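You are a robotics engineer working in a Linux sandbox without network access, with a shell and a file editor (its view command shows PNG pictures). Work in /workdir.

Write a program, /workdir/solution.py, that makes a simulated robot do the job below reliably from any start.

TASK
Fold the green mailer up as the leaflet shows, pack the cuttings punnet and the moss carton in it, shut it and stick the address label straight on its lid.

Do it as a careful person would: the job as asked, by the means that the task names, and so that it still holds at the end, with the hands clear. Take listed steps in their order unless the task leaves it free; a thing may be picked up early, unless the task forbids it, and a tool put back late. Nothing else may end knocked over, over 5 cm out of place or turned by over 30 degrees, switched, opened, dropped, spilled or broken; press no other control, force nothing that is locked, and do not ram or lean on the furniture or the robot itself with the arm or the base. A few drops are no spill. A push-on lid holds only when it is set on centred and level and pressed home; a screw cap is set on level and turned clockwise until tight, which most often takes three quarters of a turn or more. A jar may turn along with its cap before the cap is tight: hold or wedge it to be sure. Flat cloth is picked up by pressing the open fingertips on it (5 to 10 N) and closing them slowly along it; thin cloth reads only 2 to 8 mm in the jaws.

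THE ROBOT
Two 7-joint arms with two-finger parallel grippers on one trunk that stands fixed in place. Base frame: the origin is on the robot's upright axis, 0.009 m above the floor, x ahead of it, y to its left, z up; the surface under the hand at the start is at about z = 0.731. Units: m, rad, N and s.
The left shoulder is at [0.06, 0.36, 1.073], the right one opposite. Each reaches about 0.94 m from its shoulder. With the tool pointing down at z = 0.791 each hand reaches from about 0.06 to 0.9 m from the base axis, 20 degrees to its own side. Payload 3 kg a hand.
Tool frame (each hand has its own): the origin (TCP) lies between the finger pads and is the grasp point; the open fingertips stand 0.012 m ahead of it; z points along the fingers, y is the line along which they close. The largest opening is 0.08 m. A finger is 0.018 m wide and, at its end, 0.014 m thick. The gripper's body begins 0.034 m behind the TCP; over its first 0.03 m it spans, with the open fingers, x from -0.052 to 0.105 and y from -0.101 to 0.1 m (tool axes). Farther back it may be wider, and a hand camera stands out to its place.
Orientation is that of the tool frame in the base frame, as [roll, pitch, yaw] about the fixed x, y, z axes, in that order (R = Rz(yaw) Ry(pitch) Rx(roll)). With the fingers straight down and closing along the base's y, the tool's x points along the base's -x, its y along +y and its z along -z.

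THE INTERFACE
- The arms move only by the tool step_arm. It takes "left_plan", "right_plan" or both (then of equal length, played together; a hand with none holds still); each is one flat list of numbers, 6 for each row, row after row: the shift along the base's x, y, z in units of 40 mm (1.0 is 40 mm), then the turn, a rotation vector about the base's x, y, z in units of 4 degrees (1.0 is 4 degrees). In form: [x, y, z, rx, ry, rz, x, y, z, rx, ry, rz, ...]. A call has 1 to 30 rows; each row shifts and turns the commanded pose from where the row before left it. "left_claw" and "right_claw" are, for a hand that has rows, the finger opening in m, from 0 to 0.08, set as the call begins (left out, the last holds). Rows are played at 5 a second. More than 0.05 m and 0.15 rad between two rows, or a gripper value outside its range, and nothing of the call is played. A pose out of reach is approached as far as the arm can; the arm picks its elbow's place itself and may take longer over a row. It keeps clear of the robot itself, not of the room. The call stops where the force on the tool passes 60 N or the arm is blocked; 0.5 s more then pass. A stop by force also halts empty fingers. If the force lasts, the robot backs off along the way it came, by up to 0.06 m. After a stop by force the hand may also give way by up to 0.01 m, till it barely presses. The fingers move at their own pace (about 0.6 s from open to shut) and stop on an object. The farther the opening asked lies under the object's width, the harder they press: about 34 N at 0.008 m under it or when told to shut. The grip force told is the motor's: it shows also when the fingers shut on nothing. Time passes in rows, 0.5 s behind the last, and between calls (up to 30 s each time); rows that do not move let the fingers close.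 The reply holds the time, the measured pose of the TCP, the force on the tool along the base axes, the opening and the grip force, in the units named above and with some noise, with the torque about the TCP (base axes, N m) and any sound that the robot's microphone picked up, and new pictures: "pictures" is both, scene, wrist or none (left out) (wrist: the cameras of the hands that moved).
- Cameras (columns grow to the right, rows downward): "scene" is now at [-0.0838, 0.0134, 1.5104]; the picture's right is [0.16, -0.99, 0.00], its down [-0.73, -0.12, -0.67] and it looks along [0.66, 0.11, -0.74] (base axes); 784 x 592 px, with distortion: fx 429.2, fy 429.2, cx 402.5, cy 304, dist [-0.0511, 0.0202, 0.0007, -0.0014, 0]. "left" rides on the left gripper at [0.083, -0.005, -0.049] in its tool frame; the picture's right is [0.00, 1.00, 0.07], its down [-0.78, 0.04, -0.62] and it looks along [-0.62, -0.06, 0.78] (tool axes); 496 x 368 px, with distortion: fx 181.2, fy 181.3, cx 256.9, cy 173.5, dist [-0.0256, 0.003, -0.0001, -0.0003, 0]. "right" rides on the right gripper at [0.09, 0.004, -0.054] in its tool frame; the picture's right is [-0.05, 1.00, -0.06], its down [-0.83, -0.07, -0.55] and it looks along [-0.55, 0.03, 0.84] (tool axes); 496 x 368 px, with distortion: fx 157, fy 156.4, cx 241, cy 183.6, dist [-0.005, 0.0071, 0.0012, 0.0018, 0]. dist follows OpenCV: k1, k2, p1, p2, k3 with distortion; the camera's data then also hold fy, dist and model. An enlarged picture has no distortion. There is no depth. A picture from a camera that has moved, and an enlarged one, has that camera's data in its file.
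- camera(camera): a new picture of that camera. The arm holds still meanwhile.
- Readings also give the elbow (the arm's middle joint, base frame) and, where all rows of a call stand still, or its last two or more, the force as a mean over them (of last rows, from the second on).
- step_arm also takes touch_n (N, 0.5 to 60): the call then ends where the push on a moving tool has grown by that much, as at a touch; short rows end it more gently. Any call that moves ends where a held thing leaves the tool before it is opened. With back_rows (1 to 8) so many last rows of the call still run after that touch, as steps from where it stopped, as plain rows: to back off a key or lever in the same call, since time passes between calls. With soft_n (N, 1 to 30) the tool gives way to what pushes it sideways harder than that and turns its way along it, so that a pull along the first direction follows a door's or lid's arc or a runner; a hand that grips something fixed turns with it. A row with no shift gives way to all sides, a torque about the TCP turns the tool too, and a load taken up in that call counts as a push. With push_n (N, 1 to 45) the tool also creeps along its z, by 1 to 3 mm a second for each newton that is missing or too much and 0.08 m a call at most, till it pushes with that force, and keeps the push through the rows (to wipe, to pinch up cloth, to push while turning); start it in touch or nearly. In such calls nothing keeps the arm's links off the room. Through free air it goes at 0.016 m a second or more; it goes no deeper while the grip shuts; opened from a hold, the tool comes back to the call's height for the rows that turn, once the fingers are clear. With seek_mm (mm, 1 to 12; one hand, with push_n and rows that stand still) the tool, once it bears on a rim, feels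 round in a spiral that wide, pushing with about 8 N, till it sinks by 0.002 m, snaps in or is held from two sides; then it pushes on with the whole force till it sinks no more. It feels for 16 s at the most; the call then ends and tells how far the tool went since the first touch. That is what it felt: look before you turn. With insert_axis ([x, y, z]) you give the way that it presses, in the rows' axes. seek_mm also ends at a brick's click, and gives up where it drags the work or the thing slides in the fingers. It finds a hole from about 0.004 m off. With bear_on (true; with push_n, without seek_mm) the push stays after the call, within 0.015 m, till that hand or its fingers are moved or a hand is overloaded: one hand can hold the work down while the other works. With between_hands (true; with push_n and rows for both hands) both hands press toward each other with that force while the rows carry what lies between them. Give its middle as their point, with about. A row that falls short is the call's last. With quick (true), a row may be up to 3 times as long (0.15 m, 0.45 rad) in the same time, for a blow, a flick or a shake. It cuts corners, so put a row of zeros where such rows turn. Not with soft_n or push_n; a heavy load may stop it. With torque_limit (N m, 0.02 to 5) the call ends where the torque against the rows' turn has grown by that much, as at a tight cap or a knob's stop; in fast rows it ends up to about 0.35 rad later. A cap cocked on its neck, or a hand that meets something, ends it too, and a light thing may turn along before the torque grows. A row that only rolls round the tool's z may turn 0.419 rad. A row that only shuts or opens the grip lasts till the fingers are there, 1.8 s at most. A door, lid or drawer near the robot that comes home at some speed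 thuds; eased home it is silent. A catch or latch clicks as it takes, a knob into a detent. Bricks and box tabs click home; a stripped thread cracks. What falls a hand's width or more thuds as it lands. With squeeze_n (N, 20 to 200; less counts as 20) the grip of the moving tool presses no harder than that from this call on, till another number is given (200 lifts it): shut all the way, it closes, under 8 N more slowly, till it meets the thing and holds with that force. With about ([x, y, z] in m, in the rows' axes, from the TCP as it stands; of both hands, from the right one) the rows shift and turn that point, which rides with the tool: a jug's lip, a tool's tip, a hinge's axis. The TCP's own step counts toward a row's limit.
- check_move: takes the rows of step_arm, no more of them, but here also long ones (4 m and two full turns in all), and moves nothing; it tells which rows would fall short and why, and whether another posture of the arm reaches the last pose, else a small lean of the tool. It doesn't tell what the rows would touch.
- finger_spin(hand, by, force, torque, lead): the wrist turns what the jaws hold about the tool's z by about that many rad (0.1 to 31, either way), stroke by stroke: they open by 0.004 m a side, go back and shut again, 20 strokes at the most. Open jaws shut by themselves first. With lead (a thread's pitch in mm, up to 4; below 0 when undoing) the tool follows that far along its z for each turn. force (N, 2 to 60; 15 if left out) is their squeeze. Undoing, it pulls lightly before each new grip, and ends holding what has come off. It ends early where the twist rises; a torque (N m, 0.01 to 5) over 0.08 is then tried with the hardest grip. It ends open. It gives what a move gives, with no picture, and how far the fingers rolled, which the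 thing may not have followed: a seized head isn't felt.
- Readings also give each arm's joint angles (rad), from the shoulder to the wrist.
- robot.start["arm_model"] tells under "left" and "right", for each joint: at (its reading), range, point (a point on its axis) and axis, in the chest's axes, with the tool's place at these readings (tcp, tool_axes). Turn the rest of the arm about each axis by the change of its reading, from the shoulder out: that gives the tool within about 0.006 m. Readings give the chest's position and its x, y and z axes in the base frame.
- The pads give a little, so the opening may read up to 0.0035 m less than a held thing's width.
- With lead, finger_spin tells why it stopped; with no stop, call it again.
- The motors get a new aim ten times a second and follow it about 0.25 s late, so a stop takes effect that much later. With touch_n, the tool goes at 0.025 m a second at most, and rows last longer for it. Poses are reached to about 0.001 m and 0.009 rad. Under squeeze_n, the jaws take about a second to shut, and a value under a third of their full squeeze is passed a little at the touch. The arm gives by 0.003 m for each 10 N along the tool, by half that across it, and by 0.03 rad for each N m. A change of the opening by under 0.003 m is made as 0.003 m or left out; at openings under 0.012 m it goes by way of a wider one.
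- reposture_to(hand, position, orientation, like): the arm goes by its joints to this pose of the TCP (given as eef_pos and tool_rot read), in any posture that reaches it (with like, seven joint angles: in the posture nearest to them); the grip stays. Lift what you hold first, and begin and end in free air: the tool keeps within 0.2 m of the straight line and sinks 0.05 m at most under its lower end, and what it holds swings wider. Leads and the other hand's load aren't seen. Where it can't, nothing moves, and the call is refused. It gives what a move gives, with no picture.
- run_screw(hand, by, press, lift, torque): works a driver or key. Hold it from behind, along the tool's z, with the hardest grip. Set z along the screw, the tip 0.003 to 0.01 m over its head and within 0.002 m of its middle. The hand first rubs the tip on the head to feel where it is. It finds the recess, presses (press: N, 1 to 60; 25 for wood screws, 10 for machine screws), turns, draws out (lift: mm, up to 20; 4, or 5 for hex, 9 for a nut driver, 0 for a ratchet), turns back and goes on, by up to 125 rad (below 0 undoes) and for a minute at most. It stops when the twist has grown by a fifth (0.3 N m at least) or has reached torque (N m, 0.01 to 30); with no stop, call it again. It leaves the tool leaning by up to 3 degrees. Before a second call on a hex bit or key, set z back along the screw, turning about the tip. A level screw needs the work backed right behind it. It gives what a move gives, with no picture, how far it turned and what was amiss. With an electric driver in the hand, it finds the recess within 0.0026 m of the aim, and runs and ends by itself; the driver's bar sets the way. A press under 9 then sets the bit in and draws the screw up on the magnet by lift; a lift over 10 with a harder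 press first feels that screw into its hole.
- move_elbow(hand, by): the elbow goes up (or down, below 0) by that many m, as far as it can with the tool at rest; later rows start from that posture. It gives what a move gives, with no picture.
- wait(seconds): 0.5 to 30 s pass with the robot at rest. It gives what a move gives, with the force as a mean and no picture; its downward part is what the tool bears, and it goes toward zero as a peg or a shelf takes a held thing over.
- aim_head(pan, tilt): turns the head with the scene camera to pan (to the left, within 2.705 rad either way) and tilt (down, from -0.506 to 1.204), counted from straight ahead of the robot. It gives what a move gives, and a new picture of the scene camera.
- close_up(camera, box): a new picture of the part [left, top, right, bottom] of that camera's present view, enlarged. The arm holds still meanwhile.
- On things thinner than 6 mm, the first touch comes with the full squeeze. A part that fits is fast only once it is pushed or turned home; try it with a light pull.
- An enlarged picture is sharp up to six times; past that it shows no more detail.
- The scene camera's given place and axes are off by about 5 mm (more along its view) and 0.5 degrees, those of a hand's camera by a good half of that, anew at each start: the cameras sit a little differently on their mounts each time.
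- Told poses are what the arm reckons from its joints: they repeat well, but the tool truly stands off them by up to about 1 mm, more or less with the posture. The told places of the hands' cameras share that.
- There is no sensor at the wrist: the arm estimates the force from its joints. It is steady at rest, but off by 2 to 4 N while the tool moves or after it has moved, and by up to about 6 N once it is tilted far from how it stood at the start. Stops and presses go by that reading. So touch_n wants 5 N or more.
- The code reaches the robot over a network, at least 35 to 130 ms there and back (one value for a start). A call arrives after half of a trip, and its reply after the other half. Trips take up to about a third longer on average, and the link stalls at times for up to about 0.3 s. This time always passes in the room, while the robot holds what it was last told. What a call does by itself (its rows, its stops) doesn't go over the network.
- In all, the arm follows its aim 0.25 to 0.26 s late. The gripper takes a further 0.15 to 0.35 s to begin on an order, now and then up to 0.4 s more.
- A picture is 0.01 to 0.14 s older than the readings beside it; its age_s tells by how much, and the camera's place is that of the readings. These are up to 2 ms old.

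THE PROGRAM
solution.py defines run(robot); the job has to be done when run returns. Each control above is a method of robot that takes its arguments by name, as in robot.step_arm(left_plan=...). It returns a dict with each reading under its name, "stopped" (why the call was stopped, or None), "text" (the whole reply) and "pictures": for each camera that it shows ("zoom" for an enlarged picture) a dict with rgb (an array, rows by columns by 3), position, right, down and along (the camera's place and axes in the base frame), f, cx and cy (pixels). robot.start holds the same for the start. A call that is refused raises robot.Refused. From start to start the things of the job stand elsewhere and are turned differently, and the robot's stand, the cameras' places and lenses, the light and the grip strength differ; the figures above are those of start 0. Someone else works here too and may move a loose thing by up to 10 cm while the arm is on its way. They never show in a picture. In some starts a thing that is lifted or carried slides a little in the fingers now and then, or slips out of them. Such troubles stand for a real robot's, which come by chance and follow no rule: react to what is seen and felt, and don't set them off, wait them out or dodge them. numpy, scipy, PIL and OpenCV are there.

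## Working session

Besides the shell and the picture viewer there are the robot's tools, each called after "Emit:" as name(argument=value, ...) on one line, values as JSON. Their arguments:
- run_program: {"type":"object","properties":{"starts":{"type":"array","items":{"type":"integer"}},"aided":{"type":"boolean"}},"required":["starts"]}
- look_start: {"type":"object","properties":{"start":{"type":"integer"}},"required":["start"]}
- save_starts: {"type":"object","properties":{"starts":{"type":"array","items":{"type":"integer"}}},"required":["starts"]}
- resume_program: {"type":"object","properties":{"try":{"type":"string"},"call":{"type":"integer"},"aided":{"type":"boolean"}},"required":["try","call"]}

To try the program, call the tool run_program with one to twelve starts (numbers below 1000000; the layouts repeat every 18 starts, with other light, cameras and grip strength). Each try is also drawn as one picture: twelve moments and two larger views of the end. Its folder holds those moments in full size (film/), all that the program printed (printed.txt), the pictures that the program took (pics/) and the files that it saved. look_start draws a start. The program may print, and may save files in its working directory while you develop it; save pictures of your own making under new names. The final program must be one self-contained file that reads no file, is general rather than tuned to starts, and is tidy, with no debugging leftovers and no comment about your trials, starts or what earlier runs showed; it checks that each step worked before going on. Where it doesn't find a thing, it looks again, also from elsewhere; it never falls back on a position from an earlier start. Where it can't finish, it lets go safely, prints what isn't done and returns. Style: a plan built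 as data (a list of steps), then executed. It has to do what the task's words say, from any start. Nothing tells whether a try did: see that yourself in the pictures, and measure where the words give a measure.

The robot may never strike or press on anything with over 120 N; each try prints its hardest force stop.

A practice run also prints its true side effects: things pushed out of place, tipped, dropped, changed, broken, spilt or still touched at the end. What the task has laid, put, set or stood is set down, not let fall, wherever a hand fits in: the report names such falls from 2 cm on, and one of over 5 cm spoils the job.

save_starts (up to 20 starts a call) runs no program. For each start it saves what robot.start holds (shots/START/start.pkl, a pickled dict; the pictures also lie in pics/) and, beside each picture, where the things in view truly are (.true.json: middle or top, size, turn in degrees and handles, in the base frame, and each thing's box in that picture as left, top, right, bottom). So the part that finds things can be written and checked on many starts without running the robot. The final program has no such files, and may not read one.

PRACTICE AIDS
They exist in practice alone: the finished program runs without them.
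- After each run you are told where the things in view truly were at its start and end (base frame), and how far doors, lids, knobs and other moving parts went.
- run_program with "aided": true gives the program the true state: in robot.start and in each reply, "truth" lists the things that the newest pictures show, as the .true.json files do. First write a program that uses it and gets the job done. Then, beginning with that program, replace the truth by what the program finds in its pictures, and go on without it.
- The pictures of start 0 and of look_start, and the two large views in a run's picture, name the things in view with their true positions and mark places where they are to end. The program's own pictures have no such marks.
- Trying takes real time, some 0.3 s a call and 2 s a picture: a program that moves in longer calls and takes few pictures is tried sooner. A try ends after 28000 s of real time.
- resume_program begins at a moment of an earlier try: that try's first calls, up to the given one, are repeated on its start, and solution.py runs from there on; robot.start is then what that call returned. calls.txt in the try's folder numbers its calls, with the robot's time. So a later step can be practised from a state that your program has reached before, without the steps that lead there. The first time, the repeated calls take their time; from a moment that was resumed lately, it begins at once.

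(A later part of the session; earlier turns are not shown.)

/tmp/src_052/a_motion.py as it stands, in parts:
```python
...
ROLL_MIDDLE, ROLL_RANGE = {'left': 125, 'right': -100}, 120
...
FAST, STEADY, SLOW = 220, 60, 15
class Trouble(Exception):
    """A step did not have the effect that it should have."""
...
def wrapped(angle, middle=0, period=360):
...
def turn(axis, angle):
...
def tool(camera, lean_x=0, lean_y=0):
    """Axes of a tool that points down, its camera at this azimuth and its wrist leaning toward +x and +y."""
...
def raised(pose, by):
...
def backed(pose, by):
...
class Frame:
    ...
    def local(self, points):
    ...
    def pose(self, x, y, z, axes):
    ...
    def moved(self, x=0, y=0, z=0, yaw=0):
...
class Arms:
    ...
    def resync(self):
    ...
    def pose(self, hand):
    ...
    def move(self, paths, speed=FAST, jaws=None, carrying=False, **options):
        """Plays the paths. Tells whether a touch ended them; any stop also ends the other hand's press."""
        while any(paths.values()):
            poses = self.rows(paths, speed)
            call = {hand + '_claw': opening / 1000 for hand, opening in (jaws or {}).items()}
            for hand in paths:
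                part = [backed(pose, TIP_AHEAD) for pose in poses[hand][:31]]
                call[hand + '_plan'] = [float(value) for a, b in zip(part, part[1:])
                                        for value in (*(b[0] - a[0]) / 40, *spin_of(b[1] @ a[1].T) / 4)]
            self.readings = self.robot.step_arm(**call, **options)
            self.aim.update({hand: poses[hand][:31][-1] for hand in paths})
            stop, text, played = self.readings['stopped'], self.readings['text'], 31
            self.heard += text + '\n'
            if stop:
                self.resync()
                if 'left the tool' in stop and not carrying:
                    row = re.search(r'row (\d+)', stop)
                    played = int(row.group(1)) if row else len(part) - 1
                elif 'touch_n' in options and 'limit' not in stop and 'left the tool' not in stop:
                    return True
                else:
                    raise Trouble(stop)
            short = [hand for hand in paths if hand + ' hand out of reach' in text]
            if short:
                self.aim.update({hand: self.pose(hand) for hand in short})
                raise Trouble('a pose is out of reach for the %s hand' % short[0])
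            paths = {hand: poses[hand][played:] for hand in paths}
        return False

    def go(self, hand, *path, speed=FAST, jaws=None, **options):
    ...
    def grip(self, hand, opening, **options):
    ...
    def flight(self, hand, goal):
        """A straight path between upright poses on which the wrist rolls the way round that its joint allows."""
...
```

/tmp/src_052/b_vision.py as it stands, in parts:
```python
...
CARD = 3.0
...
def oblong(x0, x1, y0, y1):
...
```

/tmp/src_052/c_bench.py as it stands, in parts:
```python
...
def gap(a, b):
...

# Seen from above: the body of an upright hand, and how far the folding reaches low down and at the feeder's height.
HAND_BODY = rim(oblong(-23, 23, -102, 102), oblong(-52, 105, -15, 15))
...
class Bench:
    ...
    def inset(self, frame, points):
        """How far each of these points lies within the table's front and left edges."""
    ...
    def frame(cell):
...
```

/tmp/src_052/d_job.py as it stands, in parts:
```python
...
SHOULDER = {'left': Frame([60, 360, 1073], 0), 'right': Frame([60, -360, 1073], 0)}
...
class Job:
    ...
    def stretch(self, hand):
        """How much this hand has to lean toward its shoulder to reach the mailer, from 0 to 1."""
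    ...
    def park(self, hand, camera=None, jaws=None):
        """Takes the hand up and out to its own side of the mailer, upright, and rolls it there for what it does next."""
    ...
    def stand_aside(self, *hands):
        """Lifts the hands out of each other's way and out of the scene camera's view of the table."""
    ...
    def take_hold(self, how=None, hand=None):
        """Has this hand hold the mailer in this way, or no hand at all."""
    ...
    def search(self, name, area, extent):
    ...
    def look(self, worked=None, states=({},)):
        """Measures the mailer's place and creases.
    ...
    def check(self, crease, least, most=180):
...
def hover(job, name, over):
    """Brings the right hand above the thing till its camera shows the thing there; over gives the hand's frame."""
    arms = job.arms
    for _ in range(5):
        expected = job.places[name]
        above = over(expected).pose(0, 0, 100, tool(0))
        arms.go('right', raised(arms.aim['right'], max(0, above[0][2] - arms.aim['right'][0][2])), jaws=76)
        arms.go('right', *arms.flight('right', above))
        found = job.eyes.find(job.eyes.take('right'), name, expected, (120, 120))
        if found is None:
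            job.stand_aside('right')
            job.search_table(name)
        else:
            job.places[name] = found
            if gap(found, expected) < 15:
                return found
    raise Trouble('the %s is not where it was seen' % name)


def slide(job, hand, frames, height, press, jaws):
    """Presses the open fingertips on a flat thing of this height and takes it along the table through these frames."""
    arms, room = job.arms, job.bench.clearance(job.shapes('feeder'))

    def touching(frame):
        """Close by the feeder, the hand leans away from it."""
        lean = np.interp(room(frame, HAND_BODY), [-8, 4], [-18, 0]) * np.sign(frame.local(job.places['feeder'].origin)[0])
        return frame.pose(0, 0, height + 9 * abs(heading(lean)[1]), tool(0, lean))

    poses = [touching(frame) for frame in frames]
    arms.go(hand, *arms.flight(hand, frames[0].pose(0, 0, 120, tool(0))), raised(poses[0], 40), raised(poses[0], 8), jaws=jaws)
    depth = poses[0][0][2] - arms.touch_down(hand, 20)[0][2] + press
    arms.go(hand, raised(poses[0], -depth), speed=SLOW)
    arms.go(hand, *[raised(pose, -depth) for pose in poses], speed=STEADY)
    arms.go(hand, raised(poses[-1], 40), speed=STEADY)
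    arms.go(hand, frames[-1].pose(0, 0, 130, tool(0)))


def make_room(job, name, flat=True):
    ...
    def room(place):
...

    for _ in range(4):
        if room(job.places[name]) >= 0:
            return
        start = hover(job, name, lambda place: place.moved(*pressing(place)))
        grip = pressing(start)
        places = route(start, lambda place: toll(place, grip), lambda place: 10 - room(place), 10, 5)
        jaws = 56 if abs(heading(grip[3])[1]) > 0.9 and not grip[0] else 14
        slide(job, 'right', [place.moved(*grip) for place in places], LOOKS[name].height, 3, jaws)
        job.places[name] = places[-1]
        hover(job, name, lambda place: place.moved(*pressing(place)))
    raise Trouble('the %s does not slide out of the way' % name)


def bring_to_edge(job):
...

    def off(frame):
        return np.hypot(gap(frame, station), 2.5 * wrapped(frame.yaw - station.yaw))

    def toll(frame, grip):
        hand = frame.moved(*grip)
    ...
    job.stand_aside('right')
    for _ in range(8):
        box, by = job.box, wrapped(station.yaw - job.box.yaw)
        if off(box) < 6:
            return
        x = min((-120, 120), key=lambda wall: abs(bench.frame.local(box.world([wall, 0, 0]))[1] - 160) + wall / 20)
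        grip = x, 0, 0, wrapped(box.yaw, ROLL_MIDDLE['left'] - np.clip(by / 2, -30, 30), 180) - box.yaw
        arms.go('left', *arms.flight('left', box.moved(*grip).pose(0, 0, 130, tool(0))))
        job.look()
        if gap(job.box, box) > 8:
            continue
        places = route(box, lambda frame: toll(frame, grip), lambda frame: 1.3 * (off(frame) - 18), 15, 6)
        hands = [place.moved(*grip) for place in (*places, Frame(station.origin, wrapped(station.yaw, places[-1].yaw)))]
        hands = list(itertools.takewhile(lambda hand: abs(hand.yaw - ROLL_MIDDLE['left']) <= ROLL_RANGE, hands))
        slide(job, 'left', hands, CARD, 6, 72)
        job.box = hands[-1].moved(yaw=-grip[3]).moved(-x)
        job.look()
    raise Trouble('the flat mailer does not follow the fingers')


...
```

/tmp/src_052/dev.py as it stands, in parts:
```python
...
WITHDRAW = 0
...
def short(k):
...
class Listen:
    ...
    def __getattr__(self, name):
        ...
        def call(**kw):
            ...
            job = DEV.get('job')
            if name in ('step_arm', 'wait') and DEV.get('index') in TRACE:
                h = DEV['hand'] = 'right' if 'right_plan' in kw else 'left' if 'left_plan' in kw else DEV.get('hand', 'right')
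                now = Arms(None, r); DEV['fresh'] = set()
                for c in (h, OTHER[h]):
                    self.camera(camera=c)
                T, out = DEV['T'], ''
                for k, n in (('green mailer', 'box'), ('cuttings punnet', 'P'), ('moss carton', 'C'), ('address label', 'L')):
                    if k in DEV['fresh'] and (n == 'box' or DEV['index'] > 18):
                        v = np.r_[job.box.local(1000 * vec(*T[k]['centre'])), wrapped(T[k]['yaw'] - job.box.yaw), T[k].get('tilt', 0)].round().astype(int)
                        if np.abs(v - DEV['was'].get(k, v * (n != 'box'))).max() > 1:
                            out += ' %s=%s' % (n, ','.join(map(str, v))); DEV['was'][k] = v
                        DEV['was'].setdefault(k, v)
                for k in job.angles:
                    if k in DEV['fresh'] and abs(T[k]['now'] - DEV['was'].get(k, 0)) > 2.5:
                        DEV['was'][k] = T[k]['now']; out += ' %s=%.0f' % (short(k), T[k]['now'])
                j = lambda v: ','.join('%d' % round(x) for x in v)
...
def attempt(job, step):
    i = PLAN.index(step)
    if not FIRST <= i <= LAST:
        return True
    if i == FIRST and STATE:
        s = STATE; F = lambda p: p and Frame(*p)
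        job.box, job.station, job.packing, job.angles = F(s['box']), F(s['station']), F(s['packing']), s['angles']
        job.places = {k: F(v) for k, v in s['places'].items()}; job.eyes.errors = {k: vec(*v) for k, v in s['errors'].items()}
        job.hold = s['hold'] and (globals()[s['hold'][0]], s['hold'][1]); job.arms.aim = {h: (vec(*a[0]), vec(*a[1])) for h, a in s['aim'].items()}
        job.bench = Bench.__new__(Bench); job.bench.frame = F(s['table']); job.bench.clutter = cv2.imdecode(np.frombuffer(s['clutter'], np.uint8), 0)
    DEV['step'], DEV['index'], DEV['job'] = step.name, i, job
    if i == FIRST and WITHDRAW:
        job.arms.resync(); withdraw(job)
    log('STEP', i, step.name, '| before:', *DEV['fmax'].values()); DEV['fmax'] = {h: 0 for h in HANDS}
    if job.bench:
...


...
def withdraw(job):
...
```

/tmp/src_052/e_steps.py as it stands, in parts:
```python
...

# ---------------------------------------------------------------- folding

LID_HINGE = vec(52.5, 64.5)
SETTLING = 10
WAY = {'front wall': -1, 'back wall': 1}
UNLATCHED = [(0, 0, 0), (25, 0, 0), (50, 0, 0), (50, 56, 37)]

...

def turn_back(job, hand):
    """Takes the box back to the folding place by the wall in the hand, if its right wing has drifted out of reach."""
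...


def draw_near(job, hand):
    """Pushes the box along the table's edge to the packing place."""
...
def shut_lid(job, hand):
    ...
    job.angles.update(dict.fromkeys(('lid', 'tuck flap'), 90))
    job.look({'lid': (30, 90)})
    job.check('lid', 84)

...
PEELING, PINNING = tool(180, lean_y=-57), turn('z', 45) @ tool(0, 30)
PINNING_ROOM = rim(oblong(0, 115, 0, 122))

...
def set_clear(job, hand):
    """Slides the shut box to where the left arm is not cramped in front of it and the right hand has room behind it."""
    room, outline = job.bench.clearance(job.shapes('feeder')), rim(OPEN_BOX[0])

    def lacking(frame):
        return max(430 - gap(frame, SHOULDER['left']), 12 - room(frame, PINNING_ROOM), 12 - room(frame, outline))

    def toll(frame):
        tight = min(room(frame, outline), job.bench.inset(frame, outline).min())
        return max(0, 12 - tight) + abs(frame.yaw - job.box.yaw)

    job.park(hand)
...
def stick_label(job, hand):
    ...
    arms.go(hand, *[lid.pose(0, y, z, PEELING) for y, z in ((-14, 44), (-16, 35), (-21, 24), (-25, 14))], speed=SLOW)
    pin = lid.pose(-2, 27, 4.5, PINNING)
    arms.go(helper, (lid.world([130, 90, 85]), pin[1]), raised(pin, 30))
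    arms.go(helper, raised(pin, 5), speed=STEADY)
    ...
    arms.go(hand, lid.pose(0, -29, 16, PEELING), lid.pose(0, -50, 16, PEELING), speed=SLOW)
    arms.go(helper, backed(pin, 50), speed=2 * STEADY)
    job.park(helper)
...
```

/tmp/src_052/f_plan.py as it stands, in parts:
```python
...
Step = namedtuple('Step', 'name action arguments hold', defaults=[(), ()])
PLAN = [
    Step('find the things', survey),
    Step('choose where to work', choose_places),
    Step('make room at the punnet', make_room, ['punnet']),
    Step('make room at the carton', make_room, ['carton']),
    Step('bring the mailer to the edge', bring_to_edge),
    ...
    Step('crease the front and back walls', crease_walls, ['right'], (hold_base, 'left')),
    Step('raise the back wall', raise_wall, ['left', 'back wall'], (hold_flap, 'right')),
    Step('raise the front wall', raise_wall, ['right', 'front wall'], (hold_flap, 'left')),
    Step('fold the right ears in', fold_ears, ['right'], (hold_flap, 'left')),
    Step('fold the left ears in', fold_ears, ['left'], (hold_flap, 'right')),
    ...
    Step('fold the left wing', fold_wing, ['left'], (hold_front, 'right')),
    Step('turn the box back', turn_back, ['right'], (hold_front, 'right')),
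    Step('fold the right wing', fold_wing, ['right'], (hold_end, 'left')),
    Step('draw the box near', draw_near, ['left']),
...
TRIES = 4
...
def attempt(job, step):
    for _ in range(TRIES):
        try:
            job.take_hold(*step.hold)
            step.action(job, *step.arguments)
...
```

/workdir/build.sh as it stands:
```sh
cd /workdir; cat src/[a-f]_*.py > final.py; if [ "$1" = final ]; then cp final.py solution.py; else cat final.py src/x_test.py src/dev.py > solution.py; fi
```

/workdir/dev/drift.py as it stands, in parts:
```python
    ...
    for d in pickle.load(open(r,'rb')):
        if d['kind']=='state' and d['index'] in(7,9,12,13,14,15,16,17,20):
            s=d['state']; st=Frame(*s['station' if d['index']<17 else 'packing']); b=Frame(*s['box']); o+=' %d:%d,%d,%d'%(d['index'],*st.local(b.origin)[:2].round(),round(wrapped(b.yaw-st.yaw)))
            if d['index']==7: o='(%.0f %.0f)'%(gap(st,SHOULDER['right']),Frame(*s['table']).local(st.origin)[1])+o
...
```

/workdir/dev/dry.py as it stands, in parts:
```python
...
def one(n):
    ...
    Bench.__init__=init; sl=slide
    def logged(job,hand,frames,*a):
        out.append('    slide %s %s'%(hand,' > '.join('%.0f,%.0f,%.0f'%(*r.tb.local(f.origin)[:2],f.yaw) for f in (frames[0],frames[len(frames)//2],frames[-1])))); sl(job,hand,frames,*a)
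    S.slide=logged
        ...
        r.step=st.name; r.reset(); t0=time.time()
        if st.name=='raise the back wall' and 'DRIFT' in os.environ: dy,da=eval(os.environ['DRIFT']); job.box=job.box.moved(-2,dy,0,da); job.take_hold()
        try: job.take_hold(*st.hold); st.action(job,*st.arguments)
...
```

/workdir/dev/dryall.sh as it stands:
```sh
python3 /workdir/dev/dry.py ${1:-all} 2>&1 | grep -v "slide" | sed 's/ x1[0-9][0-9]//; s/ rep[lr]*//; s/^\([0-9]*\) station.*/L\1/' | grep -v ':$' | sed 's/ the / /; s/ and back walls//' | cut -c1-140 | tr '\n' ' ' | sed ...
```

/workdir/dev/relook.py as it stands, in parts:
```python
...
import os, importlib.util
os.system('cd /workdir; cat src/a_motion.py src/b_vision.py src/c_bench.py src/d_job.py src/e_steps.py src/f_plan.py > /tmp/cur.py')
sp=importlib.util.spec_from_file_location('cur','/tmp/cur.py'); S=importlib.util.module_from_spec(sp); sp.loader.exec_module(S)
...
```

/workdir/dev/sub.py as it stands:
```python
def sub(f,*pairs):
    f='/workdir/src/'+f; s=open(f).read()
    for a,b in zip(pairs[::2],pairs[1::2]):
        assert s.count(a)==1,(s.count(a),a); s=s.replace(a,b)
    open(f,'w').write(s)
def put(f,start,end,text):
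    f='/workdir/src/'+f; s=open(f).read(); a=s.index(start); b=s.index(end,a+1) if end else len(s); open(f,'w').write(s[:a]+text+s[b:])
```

```bash
cd /workdir/dev && python3 - <<'E'
from sub import *
put('a_motion.py', "            short = [hand for hand in paths", "            paths = {hand: poses[hand][played:]", '''            short = re.search(r'(\\w+) hand out of reach.*?\\(row (\\d+): (.*?); short by (\\S+) m and (\\S+) rad', text)
            if short:
                hand, row, reason, metres, radians = short.groups()
                played = int(row) + 1
                self.aim.update({each: poses[each][played - 1] for each in paths}, **{hand: self.pose(hand)})
                if float(metres) > 0.008 or float(radians) > 0.08:
                    raise Trouble('the %s hand falls short, as %s' % (hand, reason))
''')
sub('c_bench.py', '''# Seen from above: the body''', '''def astray(a, b):
    """How far two frames of the mailer are apart, their turn included."""
    return np.hypot(gap(a, b), 2.5 * wrapped(a.yaw - b.yaw))


# Seen from above: the body''')
sub('d_job.py',
'''def slide(job, hand, frames, height, press, jaws):''', '''def slide(job, hand, frames, height, press, jaws, **options):''',
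'''    arms.go(hand, *arms.flight(hand, frames[0].pose(0, 0, 120, tool(0))), raised(poses[0], 40), raised(poses[0], 8), jaws=jaws)
''', '''    arms.go(hand, *arms.flight(hand, frames[0].pose(0, 0, 120, tool(0))), raised(poses[0], 50), jaws=jaws)
    arms.go(hand, raised(poses[0], 8), speed=STEADY)
''',
'''for pose in poses], speed=STEADY)
    arms.go(hand, raised(poses[-1], 40), speed=STEADY)
    arms.go(hand, frames[-1].pose(0, 0, 130, tool(0)))
''', '''for pose in poses], speed=STEADY, **options)
    arms.go(hand, raised(arms.aim[hand], 55), speed=STEADY)
    arms.go(hand, frames[-1].pose(0, 0, 130, tool(0)))
''',
"LOOKS[name].height, 3, jaws)", "LOOKS[name].height, 3, jaws, touch_n=20)",
'''    def off(frame):
        return np.hypot(gap(frame, station), 2.5 * wrapped(frame.yaw - station.yaw))

''', '',
'''    job.stand_aside('right')
    for _ in range(8):
        box, by = job.box, wrapped(station.yaw - job.box.yaw)
        if off(box) < 6:''', '''    def find_again():
        try:
            job.look()
        except Trouble:
            job.stand_aside('left')
            job.box = job.search('mailer', job.box, (300, 300))

    job.stand_aside('right')
    for _ in range(16):
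        box, by = job.box, wrapped(station.yaw - job.box.yaw)
        if astray(box, station) < 6:''',
'''        job.look()
        if gap(job.box, box) > 8:
            continue''', '''        find_again()
        if astray(job.box, box) > 8:
            continue''',
"(off(frame) - 18)", "(astray(frame, station) - 18)",
'''        hands = list(itertools.takewhile(lambda hand: abs(hand.yaw - ROLL_MIDDLE['left']) <= ROLL_RANGE, hands))
        slide(job, 'left', hands, CARD, 6, 72)
        job.box = hands[-1].moved(yaw=-grip[3]).moved(-x)
        job.look()
''', '''        stroke = list(itertools.takewhile(
            lambda hand: abs(hand.yaw - ROLL_MIDDLE['left']) <= ROLL_RANGE and abs(hand.yaw - hands[0].yaw) <= 65, hands))
        slide(job, 'left', stroke, CARD, 10, 72)
        job.box = stroke[-1].moved(yaw=-grip[3]).moved(-x)
        find_again()
''')
put('e_steps.py', 'def turn_back(job, hand):', 'def draw_near', '')
sub('e_steps.py', '''# ---------------------------------------------------------------- folding
''', '''def put_back(job, hand):
    """Slides the mailer back to the folding place with the hand that holds it, if it has strayed from there."""
    place, axes = job.arms.aim[hand]
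    if astray(job.box, job.station) > 12:
        job.arms.go(hand, job.station.pose(*job.box.local(place), job.box.axes.T @ axes), speed=STEADY / 2)
        job.box = job.station
        job.look()


def recover(job, how, hand):
    """Finds the half-folded mailer again after a mishap, and fetches it if it is far from the folding place."""
    job.park('left')
    job.look(dict.fromkeys(WAY, (0, 100)))
    if astray(job.box, job.station) > 30:
        how, hand = (how, hand) if how is hold_front else (hold_flap, 'left')
        job.take_hold(how, hand)
        put_back(job, hand)
        job.take_hold()


# ---------------------------------------------------------------- folding
''',
"    job.look({'lid': (30, 90)})\n    job.check('lid', 84)", "    job.look({'lid': (30, 90)})\n    job.check('lid', SHUT)",
"    job.check('lid', 84)", "    job.check('lid', SHUT)",
"SETTLING = 10\n", "SETTLING = 10\nSHUT = 80\n")
sub('f_plan.py',
"    Step('turn the box back', turn_back, ['right'], (hold_front, 'right')),\n", "    Step('put the box in place', put_back, ['right'], (hold_front, 'right')),\n",
"    Step('raise the back wall',", "    Step('put the creased mailer in place', put_back, ['right'], (hold_flap, 'right')),\n    Step('raise the back wall',",
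"    Step('fold the right ears in',", "    Step('put the walled mailer in place', put_back, ['left'], (hold_flap, 'left')),\n    Step('fold the right ears in',",
'''    for _ in range(TRIES):
        try:
''', '''    for mishaps in range(TRIES):
        try:
            if mishaps and step.hold and hold_end not in step.hold:
                recover(job, *step.hold)
''')
E
cd /workdir; grep -rh "short by" runs/*/printed.txt runs/*/log.txt | grep -v "m and" | head; grep -rhoE "\(row [0-9]+: [^;]*;" runs/*/printed.txt runs/*/log.txt | sed 's/row [0-9]*//' | sort | uniq -c
```

```text
      1 (: joint 1 at its end (1 is at the shoulder);
     12 (: the arm is stretched;
      9 (: the arm would meet the other arm;
      1 (: the arm would meet the robot's body;
```

```bash
cd /workdir/dev && grep -n "put_back\|recover" ../src/*.py | cut -c1-140; python3 - <<'E'
from sub import *
sub('e_steps.py', '''    def lacking(frame):
        return max(430 - gap(frame, SHOULDER['left']), 12 - room(frame, PINNING_ROOM), 12 - room(frame, outline))

    def toll(frame):
        tight = min(room(frame, outline), job.bench.inset(frame, outline).min())
        return max(0, 12 - tight) + abs(frame.yaw - job.box.yaw)
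''', '''    def tight(frame):
        return 12 - min(room(frame, outline), job.bench.inset(frame, outline).min())

    def lacking(frame):
        return max(430 - gap(frame, SHOULDER['left']), 12 - room(frame, PINNING_ROOM), tight(frame))

    def toll(frame):
        return max(0, tight(frame)) + abs(frame.yaw - job.box.yaw)
''', '"""Slides the shut box to where the left arm is not cramped in front of it and the right hand has room behind it."""',
'"""Slides the shut box off the edge, to where the left arm is not cramped and the right hand has room behind it."""')
sub('dev.py', "DEV['index'] > 18", "DEV['index'] > 20",
"        job.arms.resync(); withdraw(job)\n", """        if WITHDRAW == 3:
            h = job.hold[1]; p, a = job.arms.aim[h]; job.arms.go(h, job.box.moved(-20, 40, 0, -9).pose(*job.box.local(p), job.box.axes.T @ a), speed=30)
        job.arms.resync() if WITHDRAW == 1 else None; withdraw(job)
        if WITHDRAW > 1:
            recover(job, *step.hold)
""")
E
cd /workdir; cat dev/set.py; sed -i "s/in(7,9,12,13,14,15,16,17,20)/in(7,8,10,11,14,17,18,20,23)/; s/d\['index'\]<17/d['index']<20/" dev/drift.py; sed -i "s/st.name=='raise the back wall' and/st.name=='put the creased mailer in place' and/" dev/dry.py; sh dev/dryall.sh all | sed 's/ L/\nL/g' | grep :
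```

```text
../src/e_steps.py:73:def put_back(job, hand):
../src/e_steps.py:82:def recover(job, how, hand):
../src/e_steps.py:89:        put_back(job, hand)
../src/f_plan.py:15:    Step('put the creased mailer in place', put_back, ['right'], (hold_flap, 'right')),
../src/f_plan.py:18:    Step('put the walled mailer in place', put_back, ['left'], (hold_flap, 'left')),
../src/f_plan.py:25:    Step('put the box in place', put_back, ['right'], (hold_front, 'right')),
../src/f_plan.py:55:                recover(job, *step.hold)
"""python3 dev/set.py [first=N last=N from=RUN_startS fix=0 tries=N]: builds the dev solution; prints the call to resume from."""
import sys,os,pickle,re
o=dict(a.split('=') for a in sys.argv[1:]); os.system('sh /workdir/build.sh'); s=open('/workdir/solution.py').read(); st=None; first=int(o.get('first',0))
if 'from' in o:
    d=[d for d in pickle.load(open('/workdir/runs/%s/data.pkl'%o['from'],'rb')) if d['kind']=='state' and d['index']==int(o.get('was',first))][0]; st=d['state']; print('resume',o['from'],'call',d['n'],d['step'])
s=s.replace('FIRST, LAST, STATE = 0, 99, None','FIRST, LAST, STATE = %d, %s, %r\nTRIES = %s'%(first,o.get('last',99),st,o.get('tries','TRIES'))).replace('FIX = True','FIX = %s'%bool(int(o.get('fix',1))))
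s=s.replace('TRACE = ()','TRACE = [%s]'%o.get('trace',''))
s=s.replace('JOINTS = ()','JOINTS = [%s]'%o.get('joints',''))
s=s.replace('WITHDRAW = 0','WITHDRAW = %s'%o.get('withdraw',0))
open('/workdir/solution.py','w').write(s)
```

```bash
cd /workdir; sed -i 's/def logged(job,hand,frames,\*a):/def logged(job,hand,frames,*a,**k):/; s/sl(job,hand,frames,\*a)/sl(job,hand,frames,*a,**k)/' dev/dry.py
DRIFT=14,3 sh dev/dryall.sh all | sed 's/ L/\nL/g' | grep :
```

```text
L4 make room at carton: feeder(4,block) stick label on: r(-0.012,2)
L5 make room at punnet: feeder(7,block) 12s cpu put creased mailer in place: feeder(5,pilot)
L6 make room at punnet: feeder(9,block) put creased mailer in place: feeder(7,pilot) fold right ears in: feeder(11,wrist)
L9 pack punnet: feeder(11,body)
L10 roll left wall in: near(0.001,side-/side+)
L12 bring mailer to the edge: feeder(6,body) put creased mailer in place: feeder(10,pilot) pack punnet: feeder(6,body)
L14 make room at carton: feeder(9,block)
L15 put creased mailer in place: feeder(1,cam) fold right ears in: feeder(9,wrist)
L16 make room at punnet: feeder(8,cam) stick label on: near(0.008,wrist/body)
L17 make room at punnet: feeder(5,body) pack punnet: wall(4,body) 
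```

```bash
cd /workdir; TR="roll the left" python3 dev/dry.py 10 | cut -c1-150 | awk 'NR>4 && NR<26'; TR="stick the" python3 dev/dry.py 4 v | cut -c1-150 | grep -E "^ *r |slide|station"
```

```text
    r [250 -20 162] [0. 0. 1.] cam-175 [ 1.   0.3 -0.2  2.3  0.1  0.6  0.7] (0.78, 4)  
    r [250   0 162] [-0.  0.  1.] cam-85 [ 0.7  0.3  0.   2.2 -0.   0.7 -0.9] (0.784, 4)  
    r [ 77 -59  86] [0.7 0.  0.7] cam-85 [ 0.2  0.9  0.9  2.1  1.  -0.1 -1.9] (0.446, 6)  
    r [ 50 -59  56] [0.7 0.  0.7] cam-85 [ 0.3  1.   0.9  1.9  0.9 -0.1 -1.9] (0.43, 6)  
    r [ 50 -51  56] [0.7 0.  0.7] cam-85 [ 0.3  1.   0.8  1.9  0.9 -0.1 -1.9] (0.439, 6)  
    r [ 50 -51  56] [0.7 0.  0.7] cam-85 [ 0.3  1.   0.8  1.9  0.9 -0.1 -1.9] (0.458, 6)  
    r [ 55 -51  59] [0.7 0.  0.7] cam-85 [ 0.2  1.1  1.   2.   0.9 -0.2 -2. ] (0.366, 6)  
    l [-243  -28   77] [-0.2 -0.   1. ] cam-161 [-0.6  0.2  0.1  2.7  0.5  0.4 -0.6] (0.286, 4)  
    l [-243  -28   17] [-0.2 -0.   1. ] cam-161 [-0.6  0.4  0.2  2.7  0.7  0.2 -0.7] (0.314, 4)  
    l [-209  -28   55] [-0.3 -0.   0.9] cam-161 [-0.7  0.2  0.3  2.7  0.7  0.4 -0.8] (0.33, 4)  
    l [-76 -20 113] [-0.3 -0.   0.9] cam-175 [-0.4 -0.   0.4  2.8  0.9  0.5 -0.7] (0.226, 4)  
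    r [ 50 -51  56] [0.7 0.  0.7] cam-85 [ 0.3  1.   0.8  1.9  1.  -0.1 -1.9] (0.461, 6)  
    l [-121  -20  107] [-0.3 -0.   0.9] cam-175 [-0.4  0.   0.3  2.8  0.8  0.5 -0.8] (0.232, 4)  
    l [-72 -20  72] [-0.3 -0.   0.9] cam-175 [-0.3  0.2  0.3  2.8  1.   0.3 -0.9] (0.238, 4)  
    l [-72 -20  67] [-0.3 -0.   0.9] cam-175 [-0.3  0.2  0.3  2.8  1.   0.3 -0.9] (0.279, 4)  
    l [-72 -20  58] [-0.2 -0.   1. ] cam-175 [-0.2  0.2  0.3  2.8  0.9  0.2 -0.7] (0.264, 4)  
    l [-74 -20  53] [-0.1 -0.   1. ] cam-175 [-0.1  0.2  0.2  2.8  0.7  0.1 -0.6] (0.244, 4) (0.026, 'body/cam') 
    l [-77 -20  49] [-0.1 -0.   1. ] cam-175 [ 0.1  0.2  0.   2.8  0.5  0.1 -0.3] (0.225, 4) (0.011, 'side-/side+') 
    l [-80 -20  46] [ 0. -0.  1.] cam-175 [ 0.2  0.3 -0.1  2.8  0.4  0.1 -0.2] (0.219, 4) (0.007, 'side-/side+') 
    l [-85 -20  44] [ 0. -0.  1.] cam-175 [ 0.2  0.3 -0.1  2.8  0.4  0.1 -0.2] (0.22, 4) (0.011, 'side-/side+') 
    l [-85 -20  44] [ 0. -0.  1.] cam-175 [ 0.2  0.3 -0.1  2.8  0.4  0.1 -0.2] (0.221, 4) (0.011, 'side-/side+') 
    r [270 -10 272] [-0.  0.  1.] cam-79 [ 0.8  0.3 -0.2  1.8  0.1  1.  -1.2] (1.15, 4)  
    r [ 705 -164  382] [0. 0. 1.] cam180 [ 0.3 -0.4 -0.4  2.3 -0.2  1.2 -0. ] (0.714, 4)  
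    r [ 705 -164  382] [0. 0. 1.] cam180 [ 0.3 -0.4 -0.4  2.3 -0.2  1.2 -0. ] (0.741, 4)  
    r [250   0 162] [-0.  0.  1.] cam-79 [ 0.7  0.5 -0.1  1.8  0.   0.8 -1.1] (0.674, 4)  
    r [ 24  31 111] [0.4 0.4 0.9] cam-34 [ 0.7  1.4  0.4  0.4  0.1  1.5 -1.8] (-0.007, 4) (0.02, 'body/cam') 
    r [24 31 86] [0.4 0.4 0.9] cam-34 [ 0.7  1.5  0.5  0.4  0.   1.4 -1.8] (-0.009, 2) (0.02, 'body/cam') 
    r [24 31 75] [0.4 0.4 0.9] cam-34 [ 0.7  1.5  0.5  0.4  0.   1.4 -1.8] (-0.009, 2) (0.017, 'side+/side+') 
    r [ 42  49 124] [0.4 0.4 0.9] cam-34 [ 0.6  1.4  0.5  0.4  0.   1.5 -1.8] (-0.011, 4)  
    r [250  45 162] [-0. -0.  1.] cam-34 [ 0.8  1.7  0.1  0.1 -0.2  2.5 -2.1] (-0.259, 2) (-0.036, 'body/side+') 
    r [250   0 162] [-0.  0.  1.] cam-79 [ 0.8  1.7  0.1  0.1 -0.2  2.6 -1.2] (-0.301, 2) (0.015, 'body/side+') 
    r [250   0 272] [-0.  0.  1.] cam-79 [ 0.7  1.7  0.1  0.1 -0.2  2.7 -1.3] (-0.325, 2) (0.019, 'body/side+') 
    r [ 705 -164  382] [0. 0. 1.] cam-180 [-0.1  1.7 -0.1  0.1 -0.7  3.1 -0.9] (-0.545, 2)  
4 station 280,64,-2 (867) pack +140 (765) 806s 387 calls
    slide right 598,97,-148 > 608,69,-133 > 614,50,-133
    slide left 196,114,125 > 162,92,107 > 160,68,101
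    slide left 420,67,461 > 411,77,461 > 401,78,461
```

```bash
cd /workdir/dev && python3 - <<'E'
from sub import *
sub('e_steps.py', "        return 12 - min(room(frame, outline), job.bench.inset(frame, outline).min())", "        return max(12 - room(frame, outline), 5 - job.bench.inset(frame, outline).min())",
"pin = lid.pose(-2, 27, 4.5, PINNING)", "pin = lid.pose(-2, 27, 4.5, turn('y', 8 * job.stretch(helper)) @ PINNING)")
E
cd /workdir; DRIFT=14,3 sh dev/dryall.sh 4,2,8,14,5,7 | sed 's/ L/\nL/g' | grep :; python3 dev/set.py fix=0
```

```text
L4 make room at carton: feeder(4,block) stick label on: feeder(4,cam)
L2 stick label on: feeder(8,cam)
L8 stick label on: feeder(7,cam)
L2 stick label on: feeder(8,cam)
L14 make room at carton: feeder(9,block) stick label on: feeder(7,cam)
L5 make room at punnet: feeder(7,block) 13s cpu put creased mailer in place: feeder(5,pilot)
```

```bash
cd /workdir/dev && python3 - <<'E'
from sub import *
sub('e_steps.py', "pin[1]), raised(pin, 30))", "pin[1]), raised(pin, 36))",
"    arms.go(helper, backed(pin, 50), speed=2 * STEADY)", "    arms.go(helper, raised(pin, 12), backed(raised(pin, 12), 45), speed=2 * STEADY)")
E
cd /workdir; DRIFT=14,3 sh dev/dryall.sh 4,2,8,14,16 | sed 's/ L/\nL/g' | grep :; python3 dev/set.py fix=0
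```

```text
L4 make room at carton: feeder(4,block) stick label on: feeder(4,cam)
L2 stick label on: feeder(8,cam)
L8 stick label on: feeder(7,cam)
L14 make room at carton: feeder(9,block) stick label on: feeder(7,cam)
L16 make room at punnet: feeder(8,cam) stick label on: near(0.008,wrist/body) 
```

```bash
cd /workdir/dev && python3 - <<'E'
from sub import *
sub('e_steps.py', "oblong(0, 115, 0, 122)", "oblong(0, 121, 0, 122)")
E
cd /workdir; DRIFT=14,3 sh dev/dryall.sh 4,2,8,14 | sed 's/ L/\nL/g' | grep :; python3 dev/set.py fix=0
```

```text
L4 make room at carton: feeder(4,block)
L2 stick label on: feeder(8,cam)
L8 stick label on: feeder(7,cam)
L14 make room at carton: feeder(9,block) 
```

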